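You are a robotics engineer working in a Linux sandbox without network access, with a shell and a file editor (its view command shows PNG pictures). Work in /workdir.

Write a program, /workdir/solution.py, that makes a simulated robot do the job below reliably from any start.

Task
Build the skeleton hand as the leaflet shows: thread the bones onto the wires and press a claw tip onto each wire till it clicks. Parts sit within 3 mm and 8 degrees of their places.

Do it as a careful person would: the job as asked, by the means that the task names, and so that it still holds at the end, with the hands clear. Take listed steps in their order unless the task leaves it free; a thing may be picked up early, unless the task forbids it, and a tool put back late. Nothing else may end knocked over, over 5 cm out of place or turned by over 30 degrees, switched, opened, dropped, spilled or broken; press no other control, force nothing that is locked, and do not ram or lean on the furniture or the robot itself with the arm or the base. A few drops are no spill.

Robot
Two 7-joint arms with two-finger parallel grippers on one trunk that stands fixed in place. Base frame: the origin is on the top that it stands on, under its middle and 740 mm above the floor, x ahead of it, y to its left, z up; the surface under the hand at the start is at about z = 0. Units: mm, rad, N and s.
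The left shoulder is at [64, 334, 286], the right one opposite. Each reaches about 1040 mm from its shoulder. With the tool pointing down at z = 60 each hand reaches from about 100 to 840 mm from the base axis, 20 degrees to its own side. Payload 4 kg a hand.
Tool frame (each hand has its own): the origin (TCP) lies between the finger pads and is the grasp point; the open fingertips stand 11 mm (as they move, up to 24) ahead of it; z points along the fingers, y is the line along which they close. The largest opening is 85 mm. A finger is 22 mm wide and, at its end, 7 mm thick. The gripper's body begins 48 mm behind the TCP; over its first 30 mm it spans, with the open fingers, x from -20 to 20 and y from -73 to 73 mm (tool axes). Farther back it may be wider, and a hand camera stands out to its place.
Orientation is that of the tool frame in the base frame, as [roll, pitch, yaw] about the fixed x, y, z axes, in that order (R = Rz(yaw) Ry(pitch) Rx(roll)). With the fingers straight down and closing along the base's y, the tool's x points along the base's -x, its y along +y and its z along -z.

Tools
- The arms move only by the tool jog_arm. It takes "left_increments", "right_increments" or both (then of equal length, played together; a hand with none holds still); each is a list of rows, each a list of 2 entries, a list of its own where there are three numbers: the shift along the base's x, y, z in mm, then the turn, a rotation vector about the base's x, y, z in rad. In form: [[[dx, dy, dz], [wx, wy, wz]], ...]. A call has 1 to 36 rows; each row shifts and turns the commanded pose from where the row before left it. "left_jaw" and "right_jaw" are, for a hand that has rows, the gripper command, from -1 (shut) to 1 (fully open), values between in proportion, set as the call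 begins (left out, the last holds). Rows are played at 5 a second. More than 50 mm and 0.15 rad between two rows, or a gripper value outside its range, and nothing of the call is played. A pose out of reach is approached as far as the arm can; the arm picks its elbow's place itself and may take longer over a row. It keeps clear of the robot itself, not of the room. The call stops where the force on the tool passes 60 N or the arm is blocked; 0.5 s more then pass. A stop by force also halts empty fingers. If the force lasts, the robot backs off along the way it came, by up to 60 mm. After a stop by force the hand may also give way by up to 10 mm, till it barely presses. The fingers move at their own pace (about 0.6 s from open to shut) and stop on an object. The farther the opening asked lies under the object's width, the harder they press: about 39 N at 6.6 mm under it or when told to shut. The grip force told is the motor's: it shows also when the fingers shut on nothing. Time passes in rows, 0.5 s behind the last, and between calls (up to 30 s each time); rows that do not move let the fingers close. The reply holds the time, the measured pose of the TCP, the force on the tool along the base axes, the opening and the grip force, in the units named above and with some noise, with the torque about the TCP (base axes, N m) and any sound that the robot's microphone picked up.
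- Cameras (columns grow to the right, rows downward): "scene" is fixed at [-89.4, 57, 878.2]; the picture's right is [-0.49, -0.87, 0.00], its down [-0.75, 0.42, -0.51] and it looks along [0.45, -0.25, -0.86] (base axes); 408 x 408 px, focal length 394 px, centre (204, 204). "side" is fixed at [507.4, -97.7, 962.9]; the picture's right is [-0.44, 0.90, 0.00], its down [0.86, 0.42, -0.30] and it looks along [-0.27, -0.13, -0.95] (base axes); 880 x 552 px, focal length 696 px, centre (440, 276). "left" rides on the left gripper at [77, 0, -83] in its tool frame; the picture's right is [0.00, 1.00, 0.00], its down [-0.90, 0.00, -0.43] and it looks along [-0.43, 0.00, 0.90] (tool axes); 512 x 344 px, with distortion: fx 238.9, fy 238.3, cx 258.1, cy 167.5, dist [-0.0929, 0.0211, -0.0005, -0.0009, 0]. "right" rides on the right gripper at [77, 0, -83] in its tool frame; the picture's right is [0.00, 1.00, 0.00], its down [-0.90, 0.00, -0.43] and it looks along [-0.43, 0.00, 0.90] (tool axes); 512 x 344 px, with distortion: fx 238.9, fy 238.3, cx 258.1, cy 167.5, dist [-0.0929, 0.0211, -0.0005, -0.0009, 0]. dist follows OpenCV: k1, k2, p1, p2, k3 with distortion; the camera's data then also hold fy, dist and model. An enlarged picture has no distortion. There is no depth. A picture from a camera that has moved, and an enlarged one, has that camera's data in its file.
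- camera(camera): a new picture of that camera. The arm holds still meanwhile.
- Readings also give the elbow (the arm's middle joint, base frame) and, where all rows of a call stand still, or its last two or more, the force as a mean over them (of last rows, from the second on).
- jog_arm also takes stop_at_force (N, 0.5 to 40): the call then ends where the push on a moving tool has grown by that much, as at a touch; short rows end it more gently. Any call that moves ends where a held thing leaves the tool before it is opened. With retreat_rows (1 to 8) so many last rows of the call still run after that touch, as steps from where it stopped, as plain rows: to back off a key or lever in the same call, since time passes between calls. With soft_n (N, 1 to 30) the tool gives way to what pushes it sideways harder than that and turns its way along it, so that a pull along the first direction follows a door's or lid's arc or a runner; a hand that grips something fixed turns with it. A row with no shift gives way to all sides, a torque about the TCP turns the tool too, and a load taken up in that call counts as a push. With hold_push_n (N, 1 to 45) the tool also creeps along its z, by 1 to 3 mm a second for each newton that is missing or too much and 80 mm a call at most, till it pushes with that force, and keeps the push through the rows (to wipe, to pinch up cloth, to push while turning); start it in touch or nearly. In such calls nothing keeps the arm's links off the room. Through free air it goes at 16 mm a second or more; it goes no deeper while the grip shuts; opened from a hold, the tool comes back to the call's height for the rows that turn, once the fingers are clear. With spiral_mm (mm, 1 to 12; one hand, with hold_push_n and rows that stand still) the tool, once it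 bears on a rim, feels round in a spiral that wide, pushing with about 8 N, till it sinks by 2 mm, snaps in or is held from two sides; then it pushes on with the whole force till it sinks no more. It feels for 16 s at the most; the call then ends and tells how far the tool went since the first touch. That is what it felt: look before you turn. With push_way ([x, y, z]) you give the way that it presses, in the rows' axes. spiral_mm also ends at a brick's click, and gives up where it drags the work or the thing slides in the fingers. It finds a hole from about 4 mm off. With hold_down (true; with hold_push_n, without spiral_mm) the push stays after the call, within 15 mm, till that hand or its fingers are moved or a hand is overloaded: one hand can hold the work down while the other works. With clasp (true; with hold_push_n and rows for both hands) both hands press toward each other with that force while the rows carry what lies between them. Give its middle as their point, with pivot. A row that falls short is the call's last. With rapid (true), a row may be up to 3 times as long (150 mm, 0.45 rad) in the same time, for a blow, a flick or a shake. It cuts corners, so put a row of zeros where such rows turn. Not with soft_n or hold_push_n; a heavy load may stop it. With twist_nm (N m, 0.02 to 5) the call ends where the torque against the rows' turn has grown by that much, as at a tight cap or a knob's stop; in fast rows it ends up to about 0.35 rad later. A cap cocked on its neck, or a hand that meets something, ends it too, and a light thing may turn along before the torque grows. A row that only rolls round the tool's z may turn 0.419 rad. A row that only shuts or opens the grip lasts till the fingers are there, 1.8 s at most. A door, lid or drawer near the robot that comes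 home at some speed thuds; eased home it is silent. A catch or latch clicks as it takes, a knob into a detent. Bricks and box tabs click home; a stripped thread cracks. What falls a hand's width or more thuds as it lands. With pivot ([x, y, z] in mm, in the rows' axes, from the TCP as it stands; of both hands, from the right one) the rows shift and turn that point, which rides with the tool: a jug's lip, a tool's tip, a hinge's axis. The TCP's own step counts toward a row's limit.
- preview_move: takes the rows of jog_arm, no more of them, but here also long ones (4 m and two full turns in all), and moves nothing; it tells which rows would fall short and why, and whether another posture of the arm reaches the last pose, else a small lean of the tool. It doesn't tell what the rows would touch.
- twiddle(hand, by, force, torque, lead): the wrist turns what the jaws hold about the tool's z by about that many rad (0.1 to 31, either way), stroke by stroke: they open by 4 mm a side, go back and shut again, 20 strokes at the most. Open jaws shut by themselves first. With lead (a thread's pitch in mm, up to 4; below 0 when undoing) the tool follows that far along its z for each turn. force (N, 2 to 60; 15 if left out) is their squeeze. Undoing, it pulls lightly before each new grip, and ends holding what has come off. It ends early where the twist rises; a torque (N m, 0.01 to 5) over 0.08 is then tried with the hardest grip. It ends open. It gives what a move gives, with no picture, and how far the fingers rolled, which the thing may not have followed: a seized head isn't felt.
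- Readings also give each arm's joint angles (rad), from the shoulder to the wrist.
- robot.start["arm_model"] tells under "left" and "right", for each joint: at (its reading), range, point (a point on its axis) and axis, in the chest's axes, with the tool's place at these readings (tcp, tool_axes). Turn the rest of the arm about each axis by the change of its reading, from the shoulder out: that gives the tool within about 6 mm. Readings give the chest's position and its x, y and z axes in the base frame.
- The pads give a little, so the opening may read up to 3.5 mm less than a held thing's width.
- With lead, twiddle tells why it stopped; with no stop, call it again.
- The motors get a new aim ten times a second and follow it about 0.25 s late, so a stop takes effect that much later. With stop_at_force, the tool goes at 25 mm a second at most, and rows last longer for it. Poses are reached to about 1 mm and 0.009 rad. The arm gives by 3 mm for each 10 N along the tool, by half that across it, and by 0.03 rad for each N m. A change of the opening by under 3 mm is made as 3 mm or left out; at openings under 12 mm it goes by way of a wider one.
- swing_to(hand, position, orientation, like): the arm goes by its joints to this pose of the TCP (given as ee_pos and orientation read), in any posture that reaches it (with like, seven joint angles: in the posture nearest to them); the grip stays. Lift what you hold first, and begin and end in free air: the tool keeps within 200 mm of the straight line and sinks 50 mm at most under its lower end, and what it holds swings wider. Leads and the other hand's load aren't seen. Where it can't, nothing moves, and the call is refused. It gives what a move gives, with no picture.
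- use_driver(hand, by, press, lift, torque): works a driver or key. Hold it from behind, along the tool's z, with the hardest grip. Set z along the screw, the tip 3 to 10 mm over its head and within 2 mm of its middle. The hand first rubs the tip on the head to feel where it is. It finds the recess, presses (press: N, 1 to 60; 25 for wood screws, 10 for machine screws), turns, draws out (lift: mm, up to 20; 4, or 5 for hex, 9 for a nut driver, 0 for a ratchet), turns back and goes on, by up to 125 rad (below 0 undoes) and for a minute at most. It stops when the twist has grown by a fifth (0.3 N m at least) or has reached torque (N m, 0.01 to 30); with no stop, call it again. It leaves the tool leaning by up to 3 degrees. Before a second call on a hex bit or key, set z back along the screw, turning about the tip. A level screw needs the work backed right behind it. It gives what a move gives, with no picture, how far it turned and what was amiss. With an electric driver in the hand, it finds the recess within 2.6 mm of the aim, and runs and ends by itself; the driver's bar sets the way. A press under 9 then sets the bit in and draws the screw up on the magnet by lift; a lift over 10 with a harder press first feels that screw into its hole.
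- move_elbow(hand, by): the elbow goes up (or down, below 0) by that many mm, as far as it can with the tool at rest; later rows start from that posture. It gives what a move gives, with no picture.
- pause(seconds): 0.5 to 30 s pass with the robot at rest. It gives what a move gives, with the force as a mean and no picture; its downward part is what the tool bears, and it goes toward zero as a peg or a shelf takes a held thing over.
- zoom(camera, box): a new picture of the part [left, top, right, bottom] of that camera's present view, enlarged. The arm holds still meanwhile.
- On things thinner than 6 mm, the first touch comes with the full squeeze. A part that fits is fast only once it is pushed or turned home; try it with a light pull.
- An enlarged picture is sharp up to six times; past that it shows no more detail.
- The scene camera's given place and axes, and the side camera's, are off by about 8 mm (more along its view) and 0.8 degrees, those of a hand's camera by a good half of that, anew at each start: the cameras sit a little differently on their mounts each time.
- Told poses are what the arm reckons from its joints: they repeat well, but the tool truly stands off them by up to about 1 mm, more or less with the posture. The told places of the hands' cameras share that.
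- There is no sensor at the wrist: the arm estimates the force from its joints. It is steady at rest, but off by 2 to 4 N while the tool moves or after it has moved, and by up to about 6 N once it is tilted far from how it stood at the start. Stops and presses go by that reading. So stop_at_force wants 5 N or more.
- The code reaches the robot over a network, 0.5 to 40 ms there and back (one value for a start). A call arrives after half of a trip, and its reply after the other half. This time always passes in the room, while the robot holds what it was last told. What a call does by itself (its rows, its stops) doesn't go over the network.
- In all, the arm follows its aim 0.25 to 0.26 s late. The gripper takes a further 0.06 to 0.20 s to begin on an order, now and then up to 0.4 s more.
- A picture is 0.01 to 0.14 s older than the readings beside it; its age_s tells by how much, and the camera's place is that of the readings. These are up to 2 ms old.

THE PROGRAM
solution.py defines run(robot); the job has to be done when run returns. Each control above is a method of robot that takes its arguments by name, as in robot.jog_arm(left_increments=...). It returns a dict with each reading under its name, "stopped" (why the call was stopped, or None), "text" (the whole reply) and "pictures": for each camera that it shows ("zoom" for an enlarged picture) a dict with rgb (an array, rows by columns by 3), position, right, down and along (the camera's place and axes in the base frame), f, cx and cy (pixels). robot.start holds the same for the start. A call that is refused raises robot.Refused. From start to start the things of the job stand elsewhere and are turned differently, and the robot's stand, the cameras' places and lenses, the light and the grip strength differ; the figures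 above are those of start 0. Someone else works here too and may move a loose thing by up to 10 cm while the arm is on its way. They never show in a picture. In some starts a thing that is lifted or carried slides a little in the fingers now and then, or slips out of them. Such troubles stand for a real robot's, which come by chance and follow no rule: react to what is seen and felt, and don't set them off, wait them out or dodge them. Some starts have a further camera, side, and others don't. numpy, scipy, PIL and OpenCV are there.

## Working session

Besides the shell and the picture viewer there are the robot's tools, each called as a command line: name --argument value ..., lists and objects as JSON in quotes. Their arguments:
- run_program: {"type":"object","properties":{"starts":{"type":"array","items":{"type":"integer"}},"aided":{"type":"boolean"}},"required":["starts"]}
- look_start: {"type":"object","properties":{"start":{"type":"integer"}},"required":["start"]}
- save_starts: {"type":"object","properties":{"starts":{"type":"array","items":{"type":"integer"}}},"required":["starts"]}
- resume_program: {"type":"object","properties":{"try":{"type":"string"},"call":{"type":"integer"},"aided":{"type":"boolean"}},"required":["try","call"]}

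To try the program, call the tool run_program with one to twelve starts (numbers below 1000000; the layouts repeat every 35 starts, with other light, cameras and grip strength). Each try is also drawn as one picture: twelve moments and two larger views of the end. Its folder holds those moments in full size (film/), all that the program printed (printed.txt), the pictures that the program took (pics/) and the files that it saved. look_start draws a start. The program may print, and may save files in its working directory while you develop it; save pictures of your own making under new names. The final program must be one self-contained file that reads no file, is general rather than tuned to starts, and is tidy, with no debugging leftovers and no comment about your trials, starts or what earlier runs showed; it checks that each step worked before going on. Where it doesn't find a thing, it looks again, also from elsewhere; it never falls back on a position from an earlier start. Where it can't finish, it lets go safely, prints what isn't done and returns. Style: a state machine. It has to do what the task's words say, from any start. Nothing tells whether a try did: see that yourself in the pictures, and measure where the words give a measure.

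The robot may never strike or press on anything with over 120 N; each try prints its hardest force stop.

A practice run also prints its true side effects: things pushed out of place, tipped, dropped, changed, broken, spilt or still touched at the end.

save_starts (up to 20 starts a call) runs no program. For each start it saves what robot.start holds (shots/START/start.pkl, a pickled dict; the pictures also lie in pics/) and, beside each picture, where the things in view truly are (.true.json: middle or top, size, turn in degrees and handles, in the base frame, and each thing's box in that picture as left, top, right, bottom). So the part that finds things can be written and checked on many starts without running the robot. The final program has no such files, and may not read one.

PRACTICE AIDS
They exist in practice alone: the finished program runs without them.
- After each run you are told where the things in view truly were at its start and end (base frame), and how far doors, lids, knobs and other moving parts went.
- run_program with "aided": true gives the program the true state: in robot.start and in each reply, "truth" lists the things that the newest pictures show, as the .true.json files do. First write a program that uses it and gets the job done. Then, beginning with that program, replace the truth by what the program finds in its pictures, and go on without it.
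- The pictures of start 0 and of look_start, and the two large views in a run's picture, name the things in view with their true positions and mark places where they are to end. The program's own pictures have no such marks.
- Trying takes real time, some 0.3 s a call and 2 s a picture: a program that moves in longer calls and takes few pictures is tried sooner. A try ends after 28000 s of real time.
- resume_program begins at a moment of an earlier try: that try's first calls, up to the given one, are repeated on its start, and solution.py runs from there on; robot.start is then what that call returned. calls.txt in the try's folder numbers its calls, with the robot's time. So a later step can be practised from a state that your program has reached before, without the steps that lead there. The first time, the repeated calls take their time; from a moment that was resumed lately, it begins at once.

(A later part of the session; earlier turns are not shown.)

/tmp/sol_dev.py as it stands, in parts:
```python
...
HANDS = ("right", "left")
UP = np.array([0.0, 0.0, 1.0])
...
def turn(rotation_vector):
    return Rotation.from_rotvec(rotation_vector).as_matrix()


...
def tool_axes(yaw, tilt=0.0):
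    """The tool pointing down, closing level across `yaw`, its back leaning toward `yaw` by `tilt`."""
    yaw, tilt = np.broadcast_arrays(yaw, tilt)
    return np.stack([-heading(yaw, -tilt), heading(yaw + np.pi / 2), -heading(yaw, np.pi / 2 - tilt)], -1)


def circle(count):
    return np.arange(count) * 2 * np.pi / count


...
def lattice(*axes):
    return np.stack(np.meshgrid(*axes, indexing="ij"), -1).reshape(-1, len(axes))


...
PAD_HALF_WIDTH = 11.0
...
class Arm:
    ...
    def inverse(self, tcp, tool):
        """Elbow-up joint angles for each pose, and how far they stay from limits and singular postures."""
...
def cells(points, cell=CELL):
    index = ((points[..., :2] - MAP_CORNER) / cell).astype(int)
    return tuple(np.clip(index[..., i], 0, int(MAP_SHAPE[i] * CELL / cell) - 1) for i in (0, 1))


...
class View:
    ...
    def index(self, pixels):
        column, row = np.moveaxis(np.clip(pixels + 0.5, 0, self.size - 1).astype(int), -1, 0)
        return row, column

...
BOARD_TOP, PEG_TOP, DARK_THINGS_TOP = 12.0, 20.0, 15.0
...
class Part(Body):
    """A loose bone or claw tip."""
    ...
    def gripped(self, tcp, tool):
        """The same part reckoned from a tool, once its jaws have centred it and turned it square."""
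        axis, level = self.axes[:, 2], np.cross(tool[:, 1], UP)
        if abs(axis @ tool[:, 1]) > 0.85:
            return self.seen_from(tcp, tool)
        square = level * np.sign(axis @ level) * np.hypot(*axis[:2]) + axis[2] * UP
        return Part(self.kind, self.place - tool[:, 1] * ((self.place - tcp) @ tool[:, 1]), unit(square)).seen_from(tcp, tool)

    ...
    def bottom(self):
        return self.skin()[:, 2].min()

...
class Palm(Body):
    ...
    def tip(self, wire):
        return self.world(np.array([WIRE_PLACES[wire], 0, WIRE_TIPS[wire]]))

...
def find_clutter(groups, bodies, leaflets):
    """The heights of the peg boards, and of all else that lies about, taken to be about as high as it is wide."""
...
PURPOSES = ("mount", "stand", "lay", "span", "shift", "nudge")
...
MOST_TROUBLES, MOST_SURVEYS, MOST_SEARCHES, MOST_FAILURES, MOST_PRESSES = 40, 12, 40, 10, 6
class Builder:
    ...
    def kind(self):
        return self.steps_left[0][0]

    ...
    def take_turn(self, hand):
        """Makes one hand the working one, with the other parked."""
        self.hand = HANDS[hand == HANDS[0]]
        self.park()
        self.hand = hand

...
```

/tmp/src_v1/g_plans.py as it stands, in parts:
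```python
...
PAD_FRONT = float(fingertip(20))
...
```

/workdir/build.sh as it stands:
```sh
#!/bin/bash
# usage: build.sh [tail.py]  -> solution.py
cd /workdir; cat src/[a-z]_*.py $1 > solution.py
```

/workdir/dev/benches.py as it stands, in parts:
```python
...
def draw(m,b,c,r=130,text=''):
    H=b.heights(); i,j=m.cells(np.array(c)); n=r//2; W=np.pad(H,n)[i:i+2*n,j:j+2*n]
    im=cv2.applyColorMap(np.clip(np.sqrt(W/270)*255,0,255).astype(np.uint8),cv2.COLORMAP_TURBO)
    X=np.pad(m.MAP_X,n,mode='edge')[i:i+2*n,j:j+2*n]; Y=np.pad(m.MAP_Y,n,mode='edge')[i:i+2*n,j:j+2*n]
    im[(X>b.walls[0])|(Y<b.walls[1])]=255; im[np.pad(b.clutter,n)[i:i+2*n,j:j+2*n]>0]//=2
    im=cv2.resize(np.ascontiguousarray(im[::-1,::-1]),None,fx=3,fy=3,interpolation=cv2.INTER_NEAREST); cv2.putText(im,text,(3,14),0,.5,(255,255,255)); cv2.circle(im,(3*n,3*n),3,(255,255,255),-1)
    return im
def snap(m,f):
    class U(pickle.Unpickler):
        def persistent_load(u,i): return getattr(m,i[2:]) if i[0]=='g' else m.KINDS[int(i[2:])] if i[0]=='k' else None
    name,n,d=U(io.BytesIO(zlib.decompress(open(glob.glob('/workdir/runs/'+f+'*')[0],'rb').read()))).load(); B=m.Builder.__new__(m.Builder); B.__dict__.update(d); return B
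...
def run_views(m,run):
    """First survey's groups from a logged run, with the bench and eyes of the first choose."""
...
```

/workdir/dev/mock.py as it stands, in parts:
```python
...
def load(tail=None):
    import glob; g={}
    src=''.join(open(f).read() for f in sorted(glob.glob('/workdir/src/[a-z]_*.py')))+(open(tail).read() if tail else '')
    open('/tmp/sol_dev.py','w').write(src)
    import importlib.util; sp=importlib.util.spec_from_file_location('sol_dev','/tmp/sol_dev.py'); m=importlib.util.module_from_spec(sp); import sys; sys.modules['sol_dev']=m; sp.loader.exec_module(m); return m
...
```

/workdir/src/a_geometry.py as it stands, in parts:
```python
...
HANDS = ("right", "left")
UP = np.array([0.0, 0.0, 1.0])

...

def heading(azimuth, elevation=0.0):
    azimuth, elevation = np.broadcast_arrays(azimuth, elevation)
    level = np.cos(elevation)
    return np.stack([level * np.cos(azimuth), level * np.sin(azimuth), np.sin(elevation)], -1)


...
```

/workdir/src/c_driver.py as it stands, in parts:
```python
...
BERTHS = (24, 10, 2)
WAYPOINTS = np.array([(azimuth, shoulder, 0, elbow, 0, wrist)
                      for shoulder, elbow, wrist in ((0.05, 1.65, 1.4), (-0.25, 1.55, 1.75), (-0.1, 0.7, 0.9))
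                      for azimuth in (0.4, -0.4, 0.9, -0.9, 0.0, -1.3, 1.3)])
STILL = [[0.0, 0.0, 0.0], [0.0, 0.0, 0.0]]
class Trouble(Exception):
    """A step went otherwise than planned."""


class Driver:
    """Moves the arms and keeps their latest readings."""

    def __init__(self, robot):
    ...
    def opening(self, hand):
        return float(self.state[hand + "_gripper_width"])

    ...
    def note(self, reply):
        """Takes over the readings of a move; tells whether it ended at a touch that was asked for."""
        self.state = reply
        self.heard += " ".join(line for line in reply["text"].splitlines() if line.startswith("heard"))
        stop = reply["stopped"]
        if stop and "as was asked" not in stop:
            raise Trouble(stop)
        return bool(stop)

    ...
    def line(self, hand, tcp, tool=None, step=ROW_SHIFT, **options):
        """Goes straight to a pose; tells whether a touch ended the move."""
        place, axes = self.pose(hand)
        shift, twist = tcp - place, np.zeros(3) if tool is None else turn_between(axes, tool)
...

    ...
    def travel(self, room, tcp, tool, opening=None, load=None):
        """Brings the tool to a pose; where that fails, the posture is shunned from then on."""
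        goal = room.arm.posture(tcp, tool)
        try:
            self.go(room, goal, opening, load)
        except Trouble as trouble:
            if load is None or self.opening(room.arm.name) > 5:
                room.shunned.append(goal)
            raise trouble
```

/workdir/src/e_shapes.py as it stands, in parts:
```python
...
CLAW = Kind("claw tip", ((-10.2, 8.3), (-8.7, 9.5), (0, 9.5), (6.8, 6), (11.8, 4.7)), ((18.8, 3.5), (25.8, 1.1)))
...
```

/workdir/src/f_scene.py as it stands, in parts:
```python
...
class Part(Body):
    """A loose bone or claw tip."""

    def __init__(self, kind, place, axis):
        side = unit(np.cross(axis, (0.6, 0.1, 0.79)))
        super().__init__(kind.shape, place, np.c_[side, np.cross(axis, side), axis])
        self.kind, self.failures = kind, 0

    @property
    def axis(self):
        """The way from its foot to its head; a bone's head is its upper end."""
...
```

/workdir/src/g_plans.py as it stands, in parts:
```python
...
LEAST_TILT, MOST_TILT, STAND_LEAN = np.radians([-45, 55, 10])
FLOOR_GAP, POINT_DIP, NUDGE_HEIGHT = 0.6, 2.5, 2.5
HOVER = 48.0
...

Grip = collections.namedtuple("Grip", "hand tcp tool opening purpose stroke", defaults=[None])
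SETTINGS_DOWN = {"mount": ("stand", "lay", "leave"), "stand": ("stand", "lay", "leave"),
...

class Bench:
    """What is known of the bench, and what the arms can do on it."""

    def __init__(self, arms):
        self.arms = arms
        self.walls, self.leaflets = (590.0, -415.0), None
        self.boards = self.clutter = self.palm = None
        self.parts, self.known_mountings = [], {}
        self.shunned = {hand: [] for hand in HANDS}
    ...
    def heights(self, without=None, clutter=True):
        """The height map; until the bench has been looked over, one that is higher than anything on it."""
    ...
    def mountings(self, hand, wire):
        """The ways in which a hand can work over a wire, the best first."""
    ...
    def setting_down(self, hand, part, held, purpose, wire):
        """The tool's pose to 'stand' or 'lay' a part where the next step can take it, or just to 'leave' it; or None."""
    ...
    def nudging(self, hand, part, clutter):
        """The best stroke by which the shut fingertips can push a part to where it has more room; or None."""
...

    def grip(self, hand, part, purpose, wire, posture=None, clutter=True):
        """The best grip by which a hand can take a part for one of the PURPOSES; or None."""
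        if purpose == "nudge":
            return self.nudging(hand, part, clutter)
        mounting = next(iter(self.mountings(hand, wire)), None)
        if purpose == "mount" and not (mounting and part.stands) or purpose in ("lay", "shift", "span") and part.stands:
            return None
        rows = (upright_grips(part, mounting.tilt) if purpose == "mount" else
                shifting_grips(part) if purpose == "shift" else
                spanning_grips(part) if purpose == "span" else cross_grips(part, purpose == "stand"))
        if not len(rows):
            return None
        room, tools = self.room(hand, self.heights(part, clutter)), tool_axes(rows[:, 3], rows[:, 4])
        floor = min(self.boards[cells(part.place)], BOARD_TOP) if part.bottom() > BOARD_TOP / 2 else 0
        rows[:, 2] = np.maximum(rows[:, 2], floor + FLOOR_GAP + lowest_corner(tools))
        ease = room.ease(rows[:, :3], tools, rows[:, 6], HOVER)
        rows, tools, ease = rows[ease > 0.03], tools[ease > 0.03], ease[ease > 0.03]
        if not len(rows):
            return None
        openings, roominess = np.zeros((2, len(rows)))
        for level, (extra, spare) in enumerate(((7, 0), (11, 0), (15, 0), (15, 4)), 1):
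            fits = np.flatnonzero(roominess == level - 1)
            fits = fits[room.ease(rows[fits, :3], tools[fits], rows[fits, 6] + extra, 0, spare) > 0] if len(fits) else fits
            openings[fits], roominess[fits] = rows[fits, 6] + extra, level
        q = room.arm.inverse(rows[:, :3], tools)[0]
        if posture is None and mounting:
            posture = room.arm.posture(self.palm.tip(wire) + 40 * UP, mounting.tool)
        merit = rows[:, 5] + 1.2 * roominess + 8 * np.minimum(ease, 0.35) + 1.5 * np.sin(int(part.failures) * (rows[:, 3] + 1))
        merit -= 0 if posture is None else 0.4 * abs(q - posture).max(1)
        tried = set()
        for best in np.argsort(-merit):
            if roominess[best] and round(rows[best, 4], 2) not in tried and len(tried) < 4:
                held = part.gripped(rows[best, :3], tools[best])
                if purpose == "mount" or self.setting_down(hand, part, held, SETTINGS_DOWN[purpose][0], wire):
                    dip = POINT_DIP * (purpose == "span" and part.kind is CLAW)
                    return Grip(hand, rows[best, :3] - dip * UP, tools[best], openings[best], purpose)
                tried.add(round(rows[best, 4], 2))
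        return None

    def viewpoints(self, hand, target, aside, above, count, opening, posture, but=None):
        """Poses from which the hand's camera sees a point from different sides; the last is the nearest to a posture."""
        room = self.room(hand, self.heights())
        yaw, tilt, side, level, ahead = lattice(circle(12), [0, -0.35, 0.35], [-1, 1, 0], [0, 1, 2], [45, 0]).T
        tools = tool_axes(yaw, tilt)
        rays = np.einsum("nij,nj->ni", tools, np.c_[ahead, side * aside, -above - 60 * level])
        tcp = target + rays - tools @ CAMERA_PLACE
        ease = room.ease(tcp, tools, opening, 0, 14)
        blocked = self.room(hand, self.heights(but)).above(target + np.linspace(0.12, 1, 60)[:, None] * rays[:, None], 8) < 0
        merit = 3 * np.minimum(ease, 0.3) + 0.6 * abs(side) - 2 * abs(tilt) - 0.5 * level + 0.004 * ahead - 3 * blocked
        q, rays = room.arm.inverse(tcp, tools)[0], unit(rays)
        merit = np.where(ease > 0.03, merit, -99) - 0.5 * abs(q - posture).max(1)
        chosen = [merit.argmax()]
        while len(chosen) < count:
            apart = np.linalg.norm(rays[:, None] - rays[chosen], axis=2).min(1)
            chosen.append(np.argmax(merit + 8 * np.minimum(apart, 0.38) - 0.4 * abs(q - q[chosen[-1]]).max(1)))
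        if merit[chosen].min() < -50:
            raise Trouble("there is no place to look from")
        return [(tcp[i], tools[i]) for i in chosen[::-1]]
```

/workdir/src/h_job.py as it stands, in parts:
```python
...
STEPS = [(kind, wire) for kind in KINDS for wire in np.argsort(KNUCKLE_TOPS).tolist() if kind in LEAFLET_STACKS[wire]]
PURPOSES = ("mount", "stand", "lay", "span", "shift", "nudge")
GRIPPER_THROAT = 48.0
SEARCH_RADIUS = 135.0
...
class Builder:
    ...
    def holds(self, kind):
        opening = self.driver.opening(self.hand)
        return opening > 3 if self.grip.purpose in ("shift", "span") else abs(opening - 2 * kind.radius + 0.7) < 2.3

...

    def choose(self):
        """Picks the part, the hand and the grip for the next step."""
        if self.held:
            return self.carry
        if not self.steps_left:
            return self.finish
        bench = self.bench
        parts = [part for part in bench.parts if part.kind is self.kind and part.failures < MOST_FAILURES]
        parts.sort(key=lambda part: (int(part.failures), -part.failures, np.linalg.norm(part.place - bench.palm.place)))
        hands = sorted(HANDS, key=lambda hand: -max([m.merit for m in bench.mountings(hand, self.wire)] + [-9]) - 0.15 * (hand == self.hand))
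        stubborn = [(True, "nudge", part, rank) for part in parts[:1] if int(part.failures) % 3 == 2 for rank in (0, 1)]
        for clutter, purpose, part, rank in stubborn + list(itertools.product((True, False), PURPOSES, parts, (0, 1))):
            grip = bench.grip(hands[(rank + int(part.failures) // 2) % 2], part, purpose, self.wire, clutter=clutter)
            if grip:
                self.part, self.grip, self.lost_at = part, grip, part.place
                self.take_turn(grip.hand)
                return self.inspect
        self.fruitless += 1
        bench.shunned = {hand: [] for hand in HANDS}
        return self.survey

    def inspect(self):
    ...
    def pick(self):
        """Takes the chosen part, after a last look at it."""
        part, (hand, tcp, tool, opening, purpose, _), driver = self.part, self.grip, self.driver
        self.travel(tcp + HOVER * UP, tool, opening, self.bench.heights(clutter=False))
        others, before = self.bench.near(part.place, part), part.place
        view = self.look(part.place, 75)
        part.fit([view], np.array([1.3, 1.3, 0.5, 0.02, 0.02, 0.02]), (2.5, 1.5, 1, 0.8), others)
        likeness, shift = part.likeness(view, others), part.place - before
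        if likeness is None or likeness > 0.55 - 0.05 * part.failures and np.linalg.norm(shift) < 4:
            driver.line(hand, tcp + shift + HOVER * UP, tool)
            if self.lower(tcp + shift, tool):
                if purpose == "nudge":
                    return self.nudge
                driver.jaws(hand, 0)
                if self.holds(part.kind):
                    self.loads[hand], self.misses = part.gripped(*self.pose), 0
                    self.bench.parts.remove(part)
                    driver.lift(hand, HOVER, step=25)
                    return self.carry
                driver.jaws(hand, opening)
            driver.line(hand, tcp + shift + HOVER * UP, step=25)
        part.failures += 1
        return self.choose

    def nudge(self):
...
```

```bash
cd /workdir && cp -r src /tmp/src_027 && cat > /tmp/e.py <<'E'
import re
s=open('/workdir/src/g_plans.py').read()
a=s.index('Grip = collections'); b=s.index('class Bench:')
new='''PURPOSES = ("mount", "stand", "lay", "span", "shift", "pinch", "nudge")
SETTINGS_DOWN = {"mount": ("stand", "lay", "leave"), "stand": ("stand", "lay", "leave"),
                 "lay": ("lay", "stand", "leave"), "shift": ("lay", "stand", "leave"),
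                 "span": ("leave",), "pinch": ("leave",)}
GRIP_TABLE = np.dtype([("tcp", float, 3), ("tool", float, (3, 3)), ("merit", float), ("width", float)])

Grip = collections.namedtuple("Grip", "hand tcp tool opening purpose stroke", defaults=[None])
Mounting = collections.namedtuple("Mounting", "merit tool tilt sides")


def righting_tilt(axis):
    """The tool's tilt that sets upright what lies along an axis of the tool frame."""
    return np.arctan2(axis[0], -axis[2])


def lowest_corner(tool):
    """How far the lower corner of the fingertips lies under the TCP."""
    return PAD_HALF_WIDTH * abs(tool[..., 2, 0]) - PAD_FRONT * tool[..., 2, 2]


def tcp_over(place, low, tool):
    """The TCP that brings the fingertips over a place, with their lower corner at the height `low`."""
    return (place - PAD_FRONT * tool[..., 2]) * LEVEL + (low + lowest_corner(tool))[..., None] * UP


def grip_table(tcp, tool, merit, width):
    grips = np.zeros(len(tcp), GRIP_TABLE)
    grips["tcp"], grips["tool"], grips["merit"], grips["width"] = tcp, tool, merit, width
    return grips


def upright_grips(part, tilt):
    """Grips from above on a standing part."""
    yaw, height = lattice(circle(24), [4.0, 6.0] if part.kind is CLAW else [2.6, 10.5, 16.5]).T
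    front, tools = part.place + (height[:, None] - part.kind.foot + 4 * abs(tilt)) * UP, tool_axes(yaw, tilt)
    return grip_table(front - PAD_FRONT * tools[:, :, 2], tools, -height / 3, 2 * part.kind.radius)


def cross_grips(part, to_stand):
    """Grips across a part's rim at any tilt: such as can stand it up, or any."""
    tables, skin = [np.zeros(0, GRIP_TABLE)], part.skin()[::3]
    ends = [part.axis] if part.kind is CLAW or part.stands else [part.axis, -part.axis]
    tilts = np.radians([55, 50, 45, 40, 35, 20, 10, 0, -10, -20, -35, -40, -45])
    for axis, flip, tilt in itertools.product(ends, circle(16 if part.stands else 2), tilts):
        yaw = azimuth(axis) + flip
        tool = tool_axes(yaw, tilt)
        upright = righting_tilt(axis @ tool)
        lean = upright - np.clip(upright, LEAST_TILT, MOST_TILT)
        if to_stand and abs(lean) > STAND_LEAN:
            continue
        rim = part.place + np.linspace(*part.kind.rim, 5)[:, None] * axis
        lows = np.unique(np.maximum(rim[2, 2] - np.arange(3, 17, 1.5), part.bottom() + FLOOR_GAP))
        along, low = lattice(np.arange(-16, 16.1, 0.8), lows).T
        tcp = tcp_over(rim[2] + along[:, None] * heading(yaw), low, tool)
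        on_pad = (rim - tcp[:, None]) @ tool
        hold = np.minimum(PAD_HALF_WIDTH - abs(on_pad[..., 0]), PAD_FRONT - on_pad[..., 2]).max(1)
        merit, good = np.minimum(hold, 6.5) - 2 * abs(tilt) - 0.02 * abs(along), hold > 2.4
        if to_stand:
            stood = tool_axes(0.0, upright - lean)
            up = tool @ stood[2]
            drop = (skin @ up).min() - tcp @ up + lowest_corner(stood)
            merit, good = merit - 8 * abs(lean) - 0.8 * np.maximum(drop - 1.2, 0) - abs(upright), good & (drop < 5)
        grips = grip_table(tcp, tool, merit, 2 * part.kind.radius)[good]
        tables.append(grips[np.argsort(-grips["merit"])[:5 if part.stands else 50:2]])
    return np.concatenate(tables)


def spanning_grips(part):
    """Grips from end to end on a lying part, which need no room beside it."""
    along, is_claw = azimuth(part.axis), part.kind is CLAW
    ends = (part.skin() - part.place) @ heading(along)
    tilts = [0.0] if is_claw else [0, -0.25, 0.25, -0.5, 0.5]
    yaw, tilt, aside = lattice(along + circle(2) + np.pi / 2, tilts, np.arange(-6, 7, 3.0)).T
    middle, tools = part.place + (ends.max() + ends.min()) / 2 * heading(along), tool_axes(yaw, tilt)
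    tcp = tcp_over(middle + aside[:, None] * heading(yaw), part.bottom() + FLOOR_GAP, tools)
    return grip_table(tcp, tools, -0.3 * abs(aside) - 4 * abs(tilt), np.ptp(ends))


def shifting_grips(part):
    """Grips that only serve to take a lying part out of a tight place: askew, shallow, or where it is thin."""
    tables, skin = [], part.skin()[::2]
    stations = np.arange(-8.7, 22, 4.35) if part.kind is CLAW else np.linspace(-1, 1, 7) * part.kind.rim[0]
    thinness = part.kind.radius - np.interp(stations, *part.kind.profile.T)
    stations = part.place + stations[:, None] * part.axis
    lows = part.bottom() + np.array([FLOOR_GAP, 3.5, 6.5])
    station, along, low = lattice(range(len(stations)), np.arange(-9, 10, 3.0), lows).T
    skews, tilts = np.radians([0, 15, -15, 30, -30, 45, -45]), np.radians([0, 12, -12, 28, -28])
    for flip, skew, tilt in itertools.product(circle(2), skews, tilts):
        yaw = azimuth(part.axis) + flip + skew
        tool = tool_axes(yaw, tilt)
        tcp = tcp_over(stations[station.astype(int)] + along[:, None] * heading(yaw), low, tool)
        on_pad, between = (stations - tcp[:, None]) @ tool, (skin - tcp[:, None]) @ tool
        hold = np.sort(np.minimum(PAD_HALF_WIDTH - 2.5 - abs(on_pad[..., 0]), PAD_FRONT - on_pad[..., 2]))[:, -2]
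        across = np.where(abs(between[..., 0]) < PAD_HALF_WIDTH + 3 + 20 * abs(tilt), between[..., 1], 0)
        tcp += (across.max(1) + across.min(1))[:, None] / 2 * tool[:, 1]
        merit = 1.5 * np.minimum(hold, 4) - 6 * abs(skew) - 3 * abs(tilt) - 0.15 * abs(along)
        merit -= 0.8 * np.where(abs(on_pad[..., 0]) < PAD_HALF_WIDTH, thinness, 9).min(1)
        tables.append(grip_table(tcp, tool, merit, np.ptp(across, axis=1))[hold > 1.8])
    return np.concatenate(tables)


def pinching_grips(part):
    """Grips with the very fingertips on a lying part's rim, rolled so that one finger can stay above a low edge."""
    axis = part.axis if part.kind is CLAW else heading(azimuth(part.axis))
    flip, tilt, roll, along, short = lattice(circle(2), [0, -0.25, 0.25], [0, -0.2, 0.2, -0.3, 0.3, -0.4, 0.4],
                                             [0, -5, 5], np.arange(-2, 4.1, 0.75)).T
    yaw = azimuth(axis) + flip
    tools = turn(roll[:, None] * heading(yaw)) @ tool_axes(yaw, tilt)
    rim = part.place + np.mean(part.kind.rim) * axis * (part.kind is CLAW)
    tcp = rim + along[:, None] * tools[:, :, 0] - (PAD_FRONT + short)[:, None] * tools[:, :, 2]
    return grip_table(tcp, tools, -2 * short - 8 * abs(tilt) - 0.2 * abs(along), 2 * part.kind.radius)


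def grips_for(purpose, part, mounting):
    """A table of the grips on a part that suit a purpose."""
    if purpose == "stand":
        return cross_grips(part, to_stand=True)
    if purpose == "mount" and part.stands and mounting:
        return upright_grips(part, mounting.tilt)
    if purpose == "mount" or part.stands:
        return np.zeros(0, GRIP_TABLE)
    if purpose == "lay":
        return cross_grips(part, to_stand=False)
    return {"span": spanning_grips, "shift": shifting_grips, "pinch": pinching_grips}[purpose](part)


'''
s=s[:a].rstrip('\n')+'\n'+new+s[b:]
a=s.index('    def grip(self, hand'); b=s.index('    def viewpoints')
new='''    def grip(self, hand, part, purpose, wire, posture=None, clutter=True):
        """The best grip by which a hand can take a part for one of the PURPOSES; or None."""
        if purpose == "nudge":
            return self.nudging(hand, part, clutter)
        mounting = next(iter(self.mountings(hand, wire)), None)
        grips = grips_for(purpose, part, mounting)
        if not len(grips):
            return None
        room = self.room(hand, self.heights(part, clutter))
        floor = min(self.boards[cells(part.place)], BOARD_TOP) if part.bottom() > BOARD_TOP / 2 else 0
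        grips["tcp"][:, 2] = np.maximum(grips["tcp"][:, 2], floor + FLOOR_GAP + lowest_corner(grips["tool"]))
        ease = room.ease(grips["tcp"], grips["tool"], grips["width"], HOVER)
        grips, ease = grips[ease > 0.03], ease[ease > 0.03]
        if not len(grips):
            return None
        tcp, tools, merit, width = (grips[column] for column in GRIP_TABLE.names)
        openings, roominess = np.zeros((2, len(grips)))
        for level, (extra, spare) in enumerate(((7, 0), (11, 0), (15, 0), (15, 4)), 1):
            fits = np.flatnonzero(roominess == level - 1)
            if len(fits):
                fits = fits[room.ease(tcp[fits], tools[fits], width[fits] + extra, 0, spare) > 0]
                openings[fits], roominess[fits] = width[fits] + extra, level
        variety = np.sin(int(part.failures) * (azimuth(tools[:, :, 1]) - 0.6))
        merit = merit + 1.2 * roominess + 8 * np.minimum(ease, 0.35) + 1.5 * variety
        if posture is None and mounting:
            posture = room.arm.posture(self.palm.tip(wire) + 40 * UP, mounting.tool)
        if posture is not None:
            merit -= 0.4 * abs(room.arm.inverse(tcp, tools)[0] - posture).max(1)
        tried = set()
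        for best in np.argsort(-merit):
            tilt = round(tools[best, 2, 0], 2)
            if roominess[best] and tilt not in tried and len(tried) < 4:
                held = part.gripped(tcp[best], tools[best])
                if purpose == "mount" or self.setting_down(hand, part, held, SETTINGS_DOWN[purpose][0], wire):
                    dip = POINT_DIP * (purpose == "span" and part.kind is CLAW)
                    return Grip(hand, tcp[best] - dip * UP, tools[best], openings[best], purpose)
                tried.add(tilt)
        return None

'''
s=s[:a]+new+s[b:]
open('/workdir/src/g_plans.py','w').write(s)
from dev.ed import ed
ed('a','UP = np.array([0.0, 0.0, 1.0])','UP, LEVEL = np.array([0.0, 0.0, 1.0]), np.array([1.0, 1.0, 0.0])',
'''def heading(azimuth, elevation=0.0):
    azimuth, elevation = np.broadcast_arrays(azimuth, elevation)
    level = np.cos(elevation)
    return np.stack([level * np.cos(azimuth), level * np.sin(azimuth), np.sin(elevation)], -1)
''','''def heading(bearing, elevation=0.0):
    bearing, elevation = np.broadcast_arrays(bearing, elevation)
    level = np.cos(elevation)
    return np.stack([level * np.cos(bearing), level * np.sin(bearing), np.sin(elevation)], -1)


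def azimuth(direction):
    return np.arctan2(direction[..., 1], direction[..., 0])
''')
ed('c','''WAYPOINTS = np.array([(azimuth, shoulder''','''WAYPOINTS = np.array([(swivel, shoulder''','for azimuth in (0.4, -0.4, 0.9, -0.9, 0.0, -1.3, 1.3)','for swivel in (0.4, -0.4, 0.9, -0.9, 0.0, -1.3, 1.3)')
ed('h','PURPOSES = ("mount", "stand", "lay", "span", "shift", "nudge")\n','','in ("shift", "span") else','in ("span", "shift", "pinch") else')
E
./py /tmp/e.py && grep -n "azimuth" src/*.py | grep -v "azimuth(" ; cat src/e_shapes.py
```

```text
# ------------------------------------------------------------------ shapes, and fitting them to pictures

IVORY, DARK, STEEL = 0, 1, 2


class Shape:
    """A rigid body: rows of (point, tangent, both faces' normals, look) for its edges, and its convex pieces."""

    def __init__(self, edges=None, pieces=()):
        self.edges = np.zeros((0, 13)) if edges is None else edges
        self.pieces = list(pieces)

    def __add__(self, other):
        return Shape(np.vstack([self.edges, other.edges]), self.pieces + other.pieces)

    def shifted(self, shift):
        return Shape(self.edges + np.r_[shift, np.zeros(10)], [(points + shift, look) for points, look in self.pieces])


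def turned(profile, look, sides=36, step=2.5, ends=(True, True)):
    """A solid of revolution about z from its (height, radius) corners."""
    corners = np.array(profile, float)
    outward, around = heading(circle(sides)), heading(circle(sides) + np.pi / 2)
    before, after = heading(circle(sides) - np.pi / sides), heading(circle(sides) + np.pi / sides)
    slopes = [(-1.0, 0.0)] + [unit(np.array([-dr, dz])) for dz, dr in np.diff(corners, axis=0)] + [(1.0, 0.0)]
    rings = [z * UP + radius * outward for z, radius in corners]
    rows = []
    for i, ring in enumerate(rings):
        if (i > 0 or ends[0]) and (i < len(rings) - 1 or ends[1]):
            rows.append(np.c_[ring, around, *[up * UP + out * outward for up, out in slopes[i:i + 2]]])
    for low, high, (up, out) in zip(rings, rings[1:], slopes[1:]):
        count = int(np.linalg.norm(high[0] - low[0]) / step) + 1
        rows += [np.c_[low + (k + 0.5) / count * (high - low), unit(high - low), up * UP + out * before, up * UP + out * after]
                 for k in range(count)]
    edges = np.vstack(rows)
    return Shape(np.c_[edges, np.full(len(edges), look)], [(np.vstack(pair), look) for pair in zip(rings, rings[1:])])


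def slab(half, look):
    """A box on z = 0, from half its length, half its width and its height."""
    rows = []
    for out in heading(circle(4)).round():
        along = np.cross(UP, out)
        reach = abs(along) @ half - 8
        for offset, up in itertools.product(np.linspace(-reach, reach, int(reach / 3)), (1, -1)):
            rows.append(np.r_[(out + UP * (up > 0)) * half + offset * along, along, out, up * UP, look])
    return Shape(np.array(rows), [((CORNERS * (2, 2, 1) - (1, 1, 0)) * half, look)])


def rod(start, end, radius):
    """An ivory piece of which only the rough bulk is known."""
    ball = radius * heading(*lattice(circle(8), [-1.2, -0.4, 0.4, 1.2]).T)
    return Shape(pieces=[(np.vstack([ball + start, ball + end]), IVORY)])


class Kind:
    """A kind of part. Its own z runs along its bore, from the middle of its widest stretch."""

    def __init__(self, name, profile, point=()):
        self.name, self.profile = name, np.array(profile + point, float)
        self.foot, self.head = -self.profile[0, 0], self.profile[-1, 0]
        self.length, self.radius = self.foot + self.head, self.profile[:, 1].max()
        self.ivory_head = profile[-1][0]
        self.rim = self.profile[self.profile[:, 1] == self.radius, 0][-2:]
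        self.shape = turned(profile, IVORY, ends=(True, not point))
        if point:
            self.shape += turned(profile[-1:] + point, DARK, ends=(False, True))


def bone_profile(length):
    end = [(length / 2 - depth, radius) for depth, radius in ((9, 7.4), (5, 10.5), (2, 10.5), (0, 8.7))]
    return tuple([(-z, radius) for z, radius in end[::-1]] + end)


LONG = Kind("long bone", bone_profile(42))
SHORT = Kind("short bone", bone_profile(27))
CLAW = Kind("claw tip", ((-10.2, 8.3), (-8.7, 9.5), (0, 9.5), (6.8, 6), (11.8, 4.7)), ((18.8, 3.5), (25.8, 1.1)))
KINDS = (LONG, SHORT, CLAW)
CLAW_DROOP = 0.28
CLAW_DEPTH = 10.5

FINGERS = ("thumb", "index finger", "middle finger", "ring finger", "little finger")
WIRE_PLACES = np.array([-72.0, -34.0, 0.0, 34.0, 67.0])
KNUCKLE_TOPS = np.array([57.0, 88.0, 94.0, 89.0, 76.0])
LEAFLET_STACKS = ((LONG, CLAW),) + 4 * ((LONG, SHORT, CLAW),)
WIRE_TIPS = KNUCKLE_TOPS + [sum(kind.length for kind in stack[:-1]) + CLAW_DEPTH for stack in LEAFLET_STACKS]
KNUCKLE = ((-14, 6.5), (-11, 9.0), (-8, 10.3), (-4, 10.9), (-1.5, 10.4), (0, 9.3))
PALM_BASE = np.array([95.0, 50.0, 16.0])


def palm_shape(stacks):
    """The palm, its x along the row of wires, with the parts that each wire bears."""
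    shape = slab(PALM_BASE, DARK) + rod((-18, 0, 24), (18, 0, 24), 14)
    for x, top, tip, stack in zip(WIRE_PLACES, KNUCKLE_TOPS, WIRE_TIPS, stacks):
        shape += turned(KNUCKLE, IVORY, ends=(False, True)).shifted((x, 0, top)) + rod((0.35 * x, 0, 38), (x, 0, top - 12), 8)
        for kind in stack:
            shape += kind.shape.shifted((x, 0, top + kind.foot))
            top += kind.length
        if top < tip:
            shape += turned(((top + 1, 2), (tip - 1.5, 2)), STEEL, 16, 4, (False, False)).shifted((x, 0, 0))
    return shape


class Body:
    """A shape at a place."""

    least_in_sight = 0.5

    def __init__(self, shape, place, axes):
        self.shape, self.place, self.axes = shape, np.array(place, float), np.array(axes, float)

    def world(self, points):
        return self.place + points @ self.axes.T

    def paint(self, view, image, looks, value=1):
        for points, look in self.shape.pieces:
            if look in looks:
                paint(image, view.project(self.world(points)), value)
        return image

    def outline(self, view, hidden):
        """The points of the outline that a view shows: places, pixels, outward directions and looks."""
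        edges = self.shape.edges
        rays = edges[:, :3] - (view.origin - self.place) @ self.axes
        edges = edges[dot(edges[:, 6:9], rays) * dot(edges[:, 9:12], rays) < 0]
        points = self.world(edges[:, :3])
        pixels = view.project(points)
        along, out = (view.project(points + step @ self.axes.T) - pixels
                      for step in (edges[:, 3:6], edges[:, 6:9] + edges[:, 9:12]))
        normals = unit(along[:, ::-1] * (1, -1))
        normals *= np.sign(dot(normals, out))[:, None]
        covered = self.paint(view, hidden.copy(), (IVORY,))
        beyond = view.index(pixels + normals * max(2.0, 0.7 * view.scale(self.place)))
        keep = view.shows(pixels) & (covered[beyond] == 0) & (hidden[view.index(pixels)] == 0)
        return points[keep], pixels[keep], normals[keep], edges[keep, 12]

    def edge_offsets(self, view, hidden, reach):
        """Looks for the outline within `reach` of where it is expected: points, how they move, offsets, trust."""
        points, pixels, normals, looks = self.outline(view, hidden)
        if len(points) < 6:
            return np.zeros((0, 8))
        scale = view.focal / ((points - view.origin) @ view.axes[:, 2])
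        pitch = np.clip(0.25 * scale, 0.7, 2.0)
        count = int(np.clip(np.median(reach * scale / pitch), 2, 30))
        across, side = pitch[:, None] * normals, pitch[:, None] * normals[:, ::-1] * (1, -1)
        lines = pixels[:, None] + np.arange(-count - 4.5, count + 5)[:, None] * across[:, None]
        tint = np.mean([view.tints(lines + shift * side[:, None]) for shift in (-2, -1, 0, 1, 2)], axis=0)
        sums = np.cumsum(tint, axis=1)
        middle = np.arange(4, 2 * count + 5)
        inside, outside = ((sums[:, middle + 4 * k] - sums[:, middle + 4 * k - 4]) / 4 for k in (0, 1))
        jump = (tint[:, middle] - tint[:, middle + 1]) + 0.5 * (tint[:, middle - 1] - tint[:, middle + 2])
        sharp = np.linalg.norm(jump * (1, 0.7, 0.7), axis=-1)
        sharp /= sharp + 0.15
        change = ivory(inside) - ivory(outside)
        darker = ramp(outside[..., 0] - inside[..., 0], -0.1, 0.15) * (1 - ivory(inside))
        score = sharp * np.choose(looks.astype(int)[:, None], [ramp(change, -0.25, 1) + 0.15 * ivory(inside), darker, 0.5])
        score *= np.exp(-0.5 * ((middle - count - 4) / (count + 1)) ** 2)
        best = score.argmax(1)
        rows = np.arange(len(best))
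        left, peak, right = (sharp[rows, np.clip(best + k, 0, 2 * count)] for k in (-1, 0, 1))
        fine = np.clip((right - left) / np.maximum(2 * (2 * peak - left - right), 1e-3), -0.5, 0.5)
        sideways = unit(np.cross(points - view.origin, (normals[:, ::-1] * (1, -1)) @ view.axes[:, :2].T))
        sideways *= np.sign(dot(sideways, normals @ view.axes[:, :2].T))[:, None]
        trust = score[rows, best] / (0.3 ** 2 + (0.6 / scale) ** 2) * min(1, 60 / len(points)) ** 0.5
        return np.c_[sideways, np.cross(points - self.place, sideways), (best + fine - count) * pitch / scale, trust]

    def fit(self, views, play, reaches=(5, 3, 2, 1.2, 1), others=(), frame=np.eye(3)):
        """Moves the body onto what the views show. `play` bounds its shifts along and turns about the frame's axes."""
        views = [(view, view.hidden(self, others)) for view in views]
        both = np.kron(np.eye(2), frame)
        stiffness = both @ np.diag(1 / np.maximum(play, 1e-4) ** 2) @ both.T
        moved = np.zeros(6)
        for reach in reaches:
            rows = np.vstack([self.edge_offsets(view, hidden, reach) for view, hidden in views] + [np.zeros((0, 8))])
            slopes, offsets, step = rows[:, :6], rows[:, 6], np.zeros(6)
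            for width in (reach, reach / 2, reach / 3, reach / 3):
                weighted = slopes.T * 0.2 * rows[:, 7] / (1 + ((offsets - slopes @ step) / width) ** 2)
                step = np.linalg.solve(weighted @ slopes + stiffness, weighted @ offsets - stiffness @ moved)
            moved += step
            self.place, self.axes = self.place + step[:3], turn(step[3:]) @ self.axes
        return self

    def likeness(self, view, others=()):
        """From 0 to 1: how well the ivory in a view agrees with the body's; None if too little of it is in sight."""
        mask = np.zeros(view.size[::-1], np.uint8)
        point_first = isinstance(self, Part) and self.axes[:, 2] @ (view.origin - self.place) > 0
        for look in (IVORY, DARK) if point_first else (DARK, IVORY):
            self.paint(view, mask, (look,), 1 + look)
        left, top, width, height = cv2.boundingRect(mask)
        margin = int(3 * view.scale(self.place)) + 2
        window = slice(max(top - margin, 0), top + height + margin), slice(max(left - margin, 0), left + width + margin)
        free = (view.free[window] > 0) & (view.hidden(self, others)[window] == 0)
        inside, near = (mask[window] == 1), cv2.dilate(mask[window], disc(margin)) > 0
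        if (inside & free).sum() < max(30, self.least_in_sight * inside.sum()):
            return None
        tint = tints(view.soft[window]) - view.eye.bench
        seen, dark = ivory(tint), (mask[window] == 2) & free
        score = seen[inside & free].sum() / ((inside & free).sum() + seen[near & free & (mask[window] == 0)].sum())
        if isinstance(self, Part) and dark.sum() > 8:
            darker = np.median(tint[inside & free, 0]) - tint[dark, 0]
            score *= 0.6 + 0.4 * min(1, ramp(darker, 0.15, 0.45).mean() / 0.85)
        return float(score)
```

```bash
cd /workdir && cat > /tmp/e.py <<'E'
from dev.ed import ed
ed('c','''    """A step went otherwise than planned."""
''','''    """A step went otherwise than planned."""


class Slip(Trouble):
    """The held part has left the fingers."""
''','''            raise Trouble(stop)''','''            raise Slip(stop) if "left the tool" in stop else Trouble(stop)''',
'''            if load is None or self.opening(room.arm.name) > 5:
                room.shunned.append(goal)
            raise trouble''','''            if not isinstance(trouble, Slip):
                room.shunned.append(goal)
            raise''')
ed('f','''    """A loose bone or claw tip."""
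''','''    """A loose bone or claw tip, with a tally of the `failures` that it has cost and of the `fumbles` at its place."""
''','self.kind, self.failures = kind, 0','self.kind, self.failures, self.fumbles = kind, 0, 0')
ed('h','''    def choose(self):
        """Picks the part, the hand and the grip for the next step."""
        if self.held:
            return self.carry
        if not self.steps_left:
            return self.finish
        bench = self.bench
        parts = [part for part in bench.parts if part.kind is self.kind and part.failures < MOST_FAILURES]
        parts.sort(key=lambda part: (int(part.failures), -part.failures, np.linalg.norm(part.place - bench.palm.place)))
        hands = sorted(HANDS, key=lambda hand: -max([m.merit for m in bench.mountings(hand, self.wire)] + [-9]) - 0.15 * (hand == self.hand))
        stubborn = [(True, "nudge", part, rank) for part in parts[:1] if int(part.failures) % 3 == 2 for rank in (0, 1)]
        for clutter, purpose, part, rank in stubborn + list(itertools.product((True, False), PURPOSES, parts, (0, 1))):
            grip = bench.grip(hands[(rank + int(part.failures) // 2) % 2], part, purpose, self.wire, clutter=clutter)
            if grip:
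                self.part, self.grip, self.lost_at = part, grip, part.place
                self.take_turn(grip.hand)
                return self.inspect
        self.fruitless += 1
        bench.shunned = {hand: [] for hand in HANDS}
        return self.survey
''','''    def options(self):
        """The ways to take a part for the next step, best first; with other hands and purposes after failures."""
        bench = self.bench

        def handiness(hand):
            best = max((mounting.merit for mounting in bench.mountings(hand, self.wire)), default=-9)
            return best + 0.15 * (hand == self.hand)

        def order(option):
            clutter, purpose, part, rank = option
            is_due = purpose == "nudge" and part.fumbles > 1 and not part.stands
            return not clutter, part.failures // 3, not is_due, rank * (part.failures >= 4)

        hands = sorted(HANDS, key=handiness, reverse=True)
        parts = [part for part in bench.parts if part.kind is self.kind and part.failures < MOST_FAILURES]
        parts.sort(key=lambda part: (int(part.failures), -part.failures, np.linalg.norm(part.place - bench.palm.place)))
        for clutter, purpose, part, rank in sorted(itertools.product((True, False), PURPOSES, parts, (0, 1)), key=order):
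            yield hands[(rank + int(part.failures) // 2) % 2], part, purpose, clutter

    def choose(self):
        """Picks the part, the hand and the grip for the next step."""
        if self.held:
            return self.carry
        if not self.steps_left:
            return self.finish
        for hand, part, purpose, clutter in self.options():
            grip = self.bench.grip(hand, part, purpose, self.wire, clutter=clutter)
            if grip:
                self.part, self.grip, self.lost_at = part, grip, part.place
                self.take_turn(hand)
                return self.inspect
        self.fruitless += 1
        self.bench.shunned = {hand: [] for hand in HANDS}
        return self.survey
''','''            driver.line(hand, tcp + shift + HOVER * UP, step=25)
        part.failures += 1
''','''            driver.line(hand, tcp + shift + HOVER * UP, step=25)
            part.fumbles += 1
        part.failures += 1
''')
E
./py /tmp/e.py && ./build.sh && cat > /tmp/a.py <<'E'
from dev.benches import *
m=load(); m.Part.fumbles=0
for f in ('027_start16/snap/0861_choose','027_start16/snap/0929_choose','027_start16/snap/1117_choose','027_start28/snap/0823_choose','027_start28/snap/0222_choose','027_start19/snap/0480_choose','027_start19/snap/1486_choose'):
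    B=snap(m,f); B.take_turn=lambda h:None; t=time.time()
    if '28' in f[:12]:
        B0,G=run_views(m,f[:11]); B.bench.clutter=m.find_clutter(G,B0.bench.parts+[B0.bench.palm],B0.bench.leaflets)[1]; cv2.imwrite('v/b.png',draw(m,B.bench,[330,190,0],100,'823'))
    for h,p,pu,c in B.options():
        G=B.bench.grip(h,p,pu,B.wire,clutter=c)
        if G: print(f,h,pu,c,p.place,G.tcp,G.tool[2],G.opening,'tip rel',(G.tcp+m.PAD_FRONT*G.tool[:,2]-p.place)@G.tool,round(time.time()-t,1)); break
    else: print(f,None)
E
./py /tmp/a.py
```

```text
027_start16/snap/0861_choose left pinch True [351.78 -58.25   9.42] [347.8  -59.9   36.81] [ 0.  0. -1.] 34.0 tip rel [ 4.31  0.   -3.07] 1.9
027_start16/snap/0929_choose left pinch True [403.65 -57.71   9.11] [397.23 -68.84  31.55] [ 0.   -0.39 -0.92] 34.0 tip rel [-9.18 -0.47  0.14] 1.7
027_start16/snap/1117_choose left pinch True [435.07 -56.55   9.12] [433.57 -64.59  33.07] [ 0.    0.3  -0.96] 34.0 tip rel [ 4.18  0.36 -0.65] 1.7
027_start28/snap/0823_choose left shift True [299.08 218.95   9.11] [303.33 215.43  27.23] [-0.47  0.   -0.88] 31.390448182600267 tip rel [-3.73 -1.08  5.77] 6.6
027_start28/snap/0222_choose left mount True [364.47 163.24  21.  ] [364.47 163.24  26.92] [ 0.  0. -1.] 36.0 tip rel [ 0.   0.  18.4] 5.7
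027_start19/snap/0480_choose left stand True [ 460.33 -516.06    9.12] [ 451.54 -507.12   24.28] [ 0.82  0.   -0.57] 34.0 tip rel [5.23 0.   5.35] 0.4
027_start19/snap/1486_choose left span True [ 203.08 -230.61    9.13] [ 196.71 -224.47   22.42] [ 0.  0. -1.] 52.195511024981435 tip rel [-6.    6.5  11.03] 0.6
```

```bash
cd /workdir && awk 'length>120{print FILENAME":"FNR": "$0}' src/*.py; grep -n "(1, 1, 0)\|arctan2(.*\[1\].*\[0\])\|arctan2(head" src/*.py | cut -c1-60; ./py - <<'E'
import ast,re
s=open('solution.py').read(); t=ast.parse(s); names=set()
for n in ast.walk(t):
    if isinstance(n,(ast.FunctionDef,ast.ClassDef)): names.add(n.name)
    if isinstance(n,ast.Name) and isinstance(n.ctx,ast.Store): names.add(n.id)
    if isinstance(n,ast.Attribute) and isinstance(n.ctx,ast.Store): names.add(n.attr)
print([x for x in names if len(re.findall(r'\b'+x+r'\b',s))<2])
for f in ast.walk(t):
    if isinstance(f,ast.FunctionDef):
        st={n.id for n in ast.walk(f) if isinstance(n,ast.Name) and isinstance(n.ctx,ast.Store)}|{a.arg for a in f.args.args}; ld={n.id for n in ast.walk(f) if isinstance(n,ast.Name) and isinstance(n.ctx,ast.Load)}
        if st-ld-{'_','self'}: print(f.name,st-ld)
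E
```

```text
src/b_room.py:58:                   (self.walls[0] - balls[..., 0] - radii).min(1) - 15, (balls[..., 1] - self.walls[1] - radii).min(1) - 15]
src/d_pictures.py:181:                                                       sure * (borders[:, 6] + borders[:, :6] @ (mount - eye.mount))], eye.mount).x
src/e_shapes.py:35:         rows += [np.c_[low + (k + 0.5) / count * (high - low), unit(high - low), up * UP + out * before, up * UP + out * after]
src/e_shapes.py:97:         shape += turned(KNUCKLE, IVORY, ends=(False, True)).shifted((x, 0, top)) + rod((0.35 * x, 0, 38), (x, 0, top - 12), 8)
src/e_shapes.py:158:         score = sharp * np.choose(looks.astype(int)[:, None], [ramp(change, -0.25, 1) + 0.15 * ivory(inside), darker, 0.5])
src/f_scene.py:36:             part = Part(self.kind, self.place + frame @ shift, self.axes[:, 2]).fit(views, play, (5, 3, 2, 1.2, 0.8, 0.8), others, frame)
src/f_scene.py:58:         return Part(self.kind, self.place - tool[:, 1] * ((self.place - tcp) @ tool[:, 1]), unit(square)).seen_from(tcp, tool)
src/f_scene.py:70:         return np.min([np.interp(along, *self.kind.profile.T) - out, along + self.kind.foot, self.kind.head - along], axis=0)
src/f_scene.py:132:     wall = ((yellow - red > 0.035) & (light < -0.2)).astype(float) - ((yellow - red < 0.025) & (light < 0.2) & (light != 0))
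src/f_scene.py:163:         on = (abs(foot - foot[seed, None] - skew * (y - y[seed, None])) < 3.5) & (abs(y - y[seed, None]) < LEAFLET_WIDTH)
src/f_scene.py:198:         self.share, self.black = ((x / np.maximum(count, 2.5)).reshape([len(axis) for axis in axes]) for x in (total, black))
src/f_scene.py:207:     core = np.array([(x * share, 0, 38 + share * (top - 45)) for x, top in zip(WIRE_PLACES, KNUCKLE_TOPS) for share in (0.8, 1, 1)])
src/f_scene.py:210:     spots = votes.points[:, :, 0].reshape(-1, 3)[np.argsort(-level, axis=None)[:min(600, (level > 0.45).sum())]] * (1, 1, 0)
src/f_scene.py:229:         core, shell = grid[(depth > 0.5) & (grid[:, 2] < kind.ivory_head)][::5], grid[(depth < -2.5) & (depth > -6)][::13]
src/f_scene.py:257:         trials = [part.fit(seeing, np.array([5, 5, 4, 0.2, 0.2, 0.2]), (4, 3, 2, 1.5), others) for part in guesses(votes, seed)]
src/f_scene.py:320:             raise_disc(heights, body.place, body.kind.radius - 1, skin[:, 2].max() if body.kind is not CLAW else body.place[2])
src/g_plans.py:169:         return [body for body in self.parts + [self.palm] if body is not but and np.linalg.norm(body.place - place) < 180]
src/g_plans.py:197:                 least = np.min([ease] + [room.ease(low + rise * UP + side * tools[:, :, 1], tools, 20) for side in sides], 0)
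src/g_plans.py:222:         """The tool's pose to 'stand' or 'lay' a part where the next step can take it, or just to 'leave' it; or None."""
src/g_plans.py:252:                 best = np.argmax(np.where(ease < 0.1, -9, np.minimum(ease, 0.45)) - 0.006 * np.arange(len(batch))[:, None])
src/g_plans.py:322:         """Poses from which the hand's camera sees a point from different sides; the last is the nearest to a posture."""
src/g_plans.py:329:         blocked = self.room(hand, self.heights(but)).above(target + np.linspace(0.12, 1, 60)[:, None] * rays[:, None], 8) < 0
src/h_job.py:38:                 state = self.recover if self.troubles <= MOST_TROUBLES else self.finish if state != self.finish else None
src/h_job.py:99:         return opening > 3 if self.grip.purpose in ("span", "shift", "pinch") else abs(opening - 2 * kind.radius + 0.7) < 2.3
src/h_job.py:103:         part = self.held.carried(view.tcp, view.tool).fit([view], np.array(play), (3, 2, 1.2, 0.8, 0.8), frame=view.tool)
src/h_job.py:190:         votes = Votes(views, np.maximum(low, (20, bench.walls[1] + 22)), np.minimum(high, (bench.walls[0] - 22, 600)), bench.leaflets)
src/h_job.py:214:         for clutter, purpose, part, rank in sorted(itertools.product((True, False), PURPOSES, parts, (0, 1)), key=order):
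src/h_job.py:301:             pose = next(filter(None, (self.bench.setting_down(self.hand, self.part, self.held, purpose, self.wire) for purpose in purposes)), None)
src/h_job.py:356:         places = sorted((tcp + side * tool[:, 1] for side in self.mounting.sides), key=lambda p: np.linalg.norm(p - self.pose[0]))
src/h_job.py:404:         deepest = min(palm.tip(self.wire)[2] - palm.seat(self.wire)[2] - 1.5, GRIPPER_THROAT - 5 + self.held.place[2] + self.kind.foot)
src/h_job.py:409:             driver.line(self.hand, *self.over_wire(-depths[clear].max(initial=LEAST_DEPTH)), step=5, stop_at_force=TOUCH + 3)
src/h_job.py:438:                 driver.play(self.hand, [[((goal - tcp) * (0.7, 0.7, 0) - PRESS_STEP * UP) / 2, turn_between(axes, tool) / 4]] * 2)
src/h_job.py:439:                 if driver.has_heard_click() and (not has_clicked or driver.push(self.hand) > 22) or driver.push(self.hand) > HARDEST_PUSH:
src/h_job.py:461:         if is_on and (kind is not CLAW or has_clicked and (is_true or self.presses > 1) or is_true and self.presses > 1):
src/a_geometry.py:192:        return [(self.shoulder * (1, 1
src/e_shapes.py:49:    return Shape(np.array(rows), [((CORNE
src/f_scene.py:210:    spots = votes.points[:, :, 0].reshape
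src/f_scene.py:232:            places = seed * (1, 1, 0) + l
src/g_plans.py:177:            axis = heading(np.arctan2(axi
src/g_plans.py:230:        offsets = max(lowest_corner(tools
src/g_plans.py:245:                tool_after = tool_axes(np
src/g_plans.py:270:        tcp = (part.place - behind[:, Non
src/h_job.py:184:        bench, middle, self.lost_at = self.
src/h_job.py:420:        inward = unit((driver.arms[self.han
['wrap', '__add__']
```

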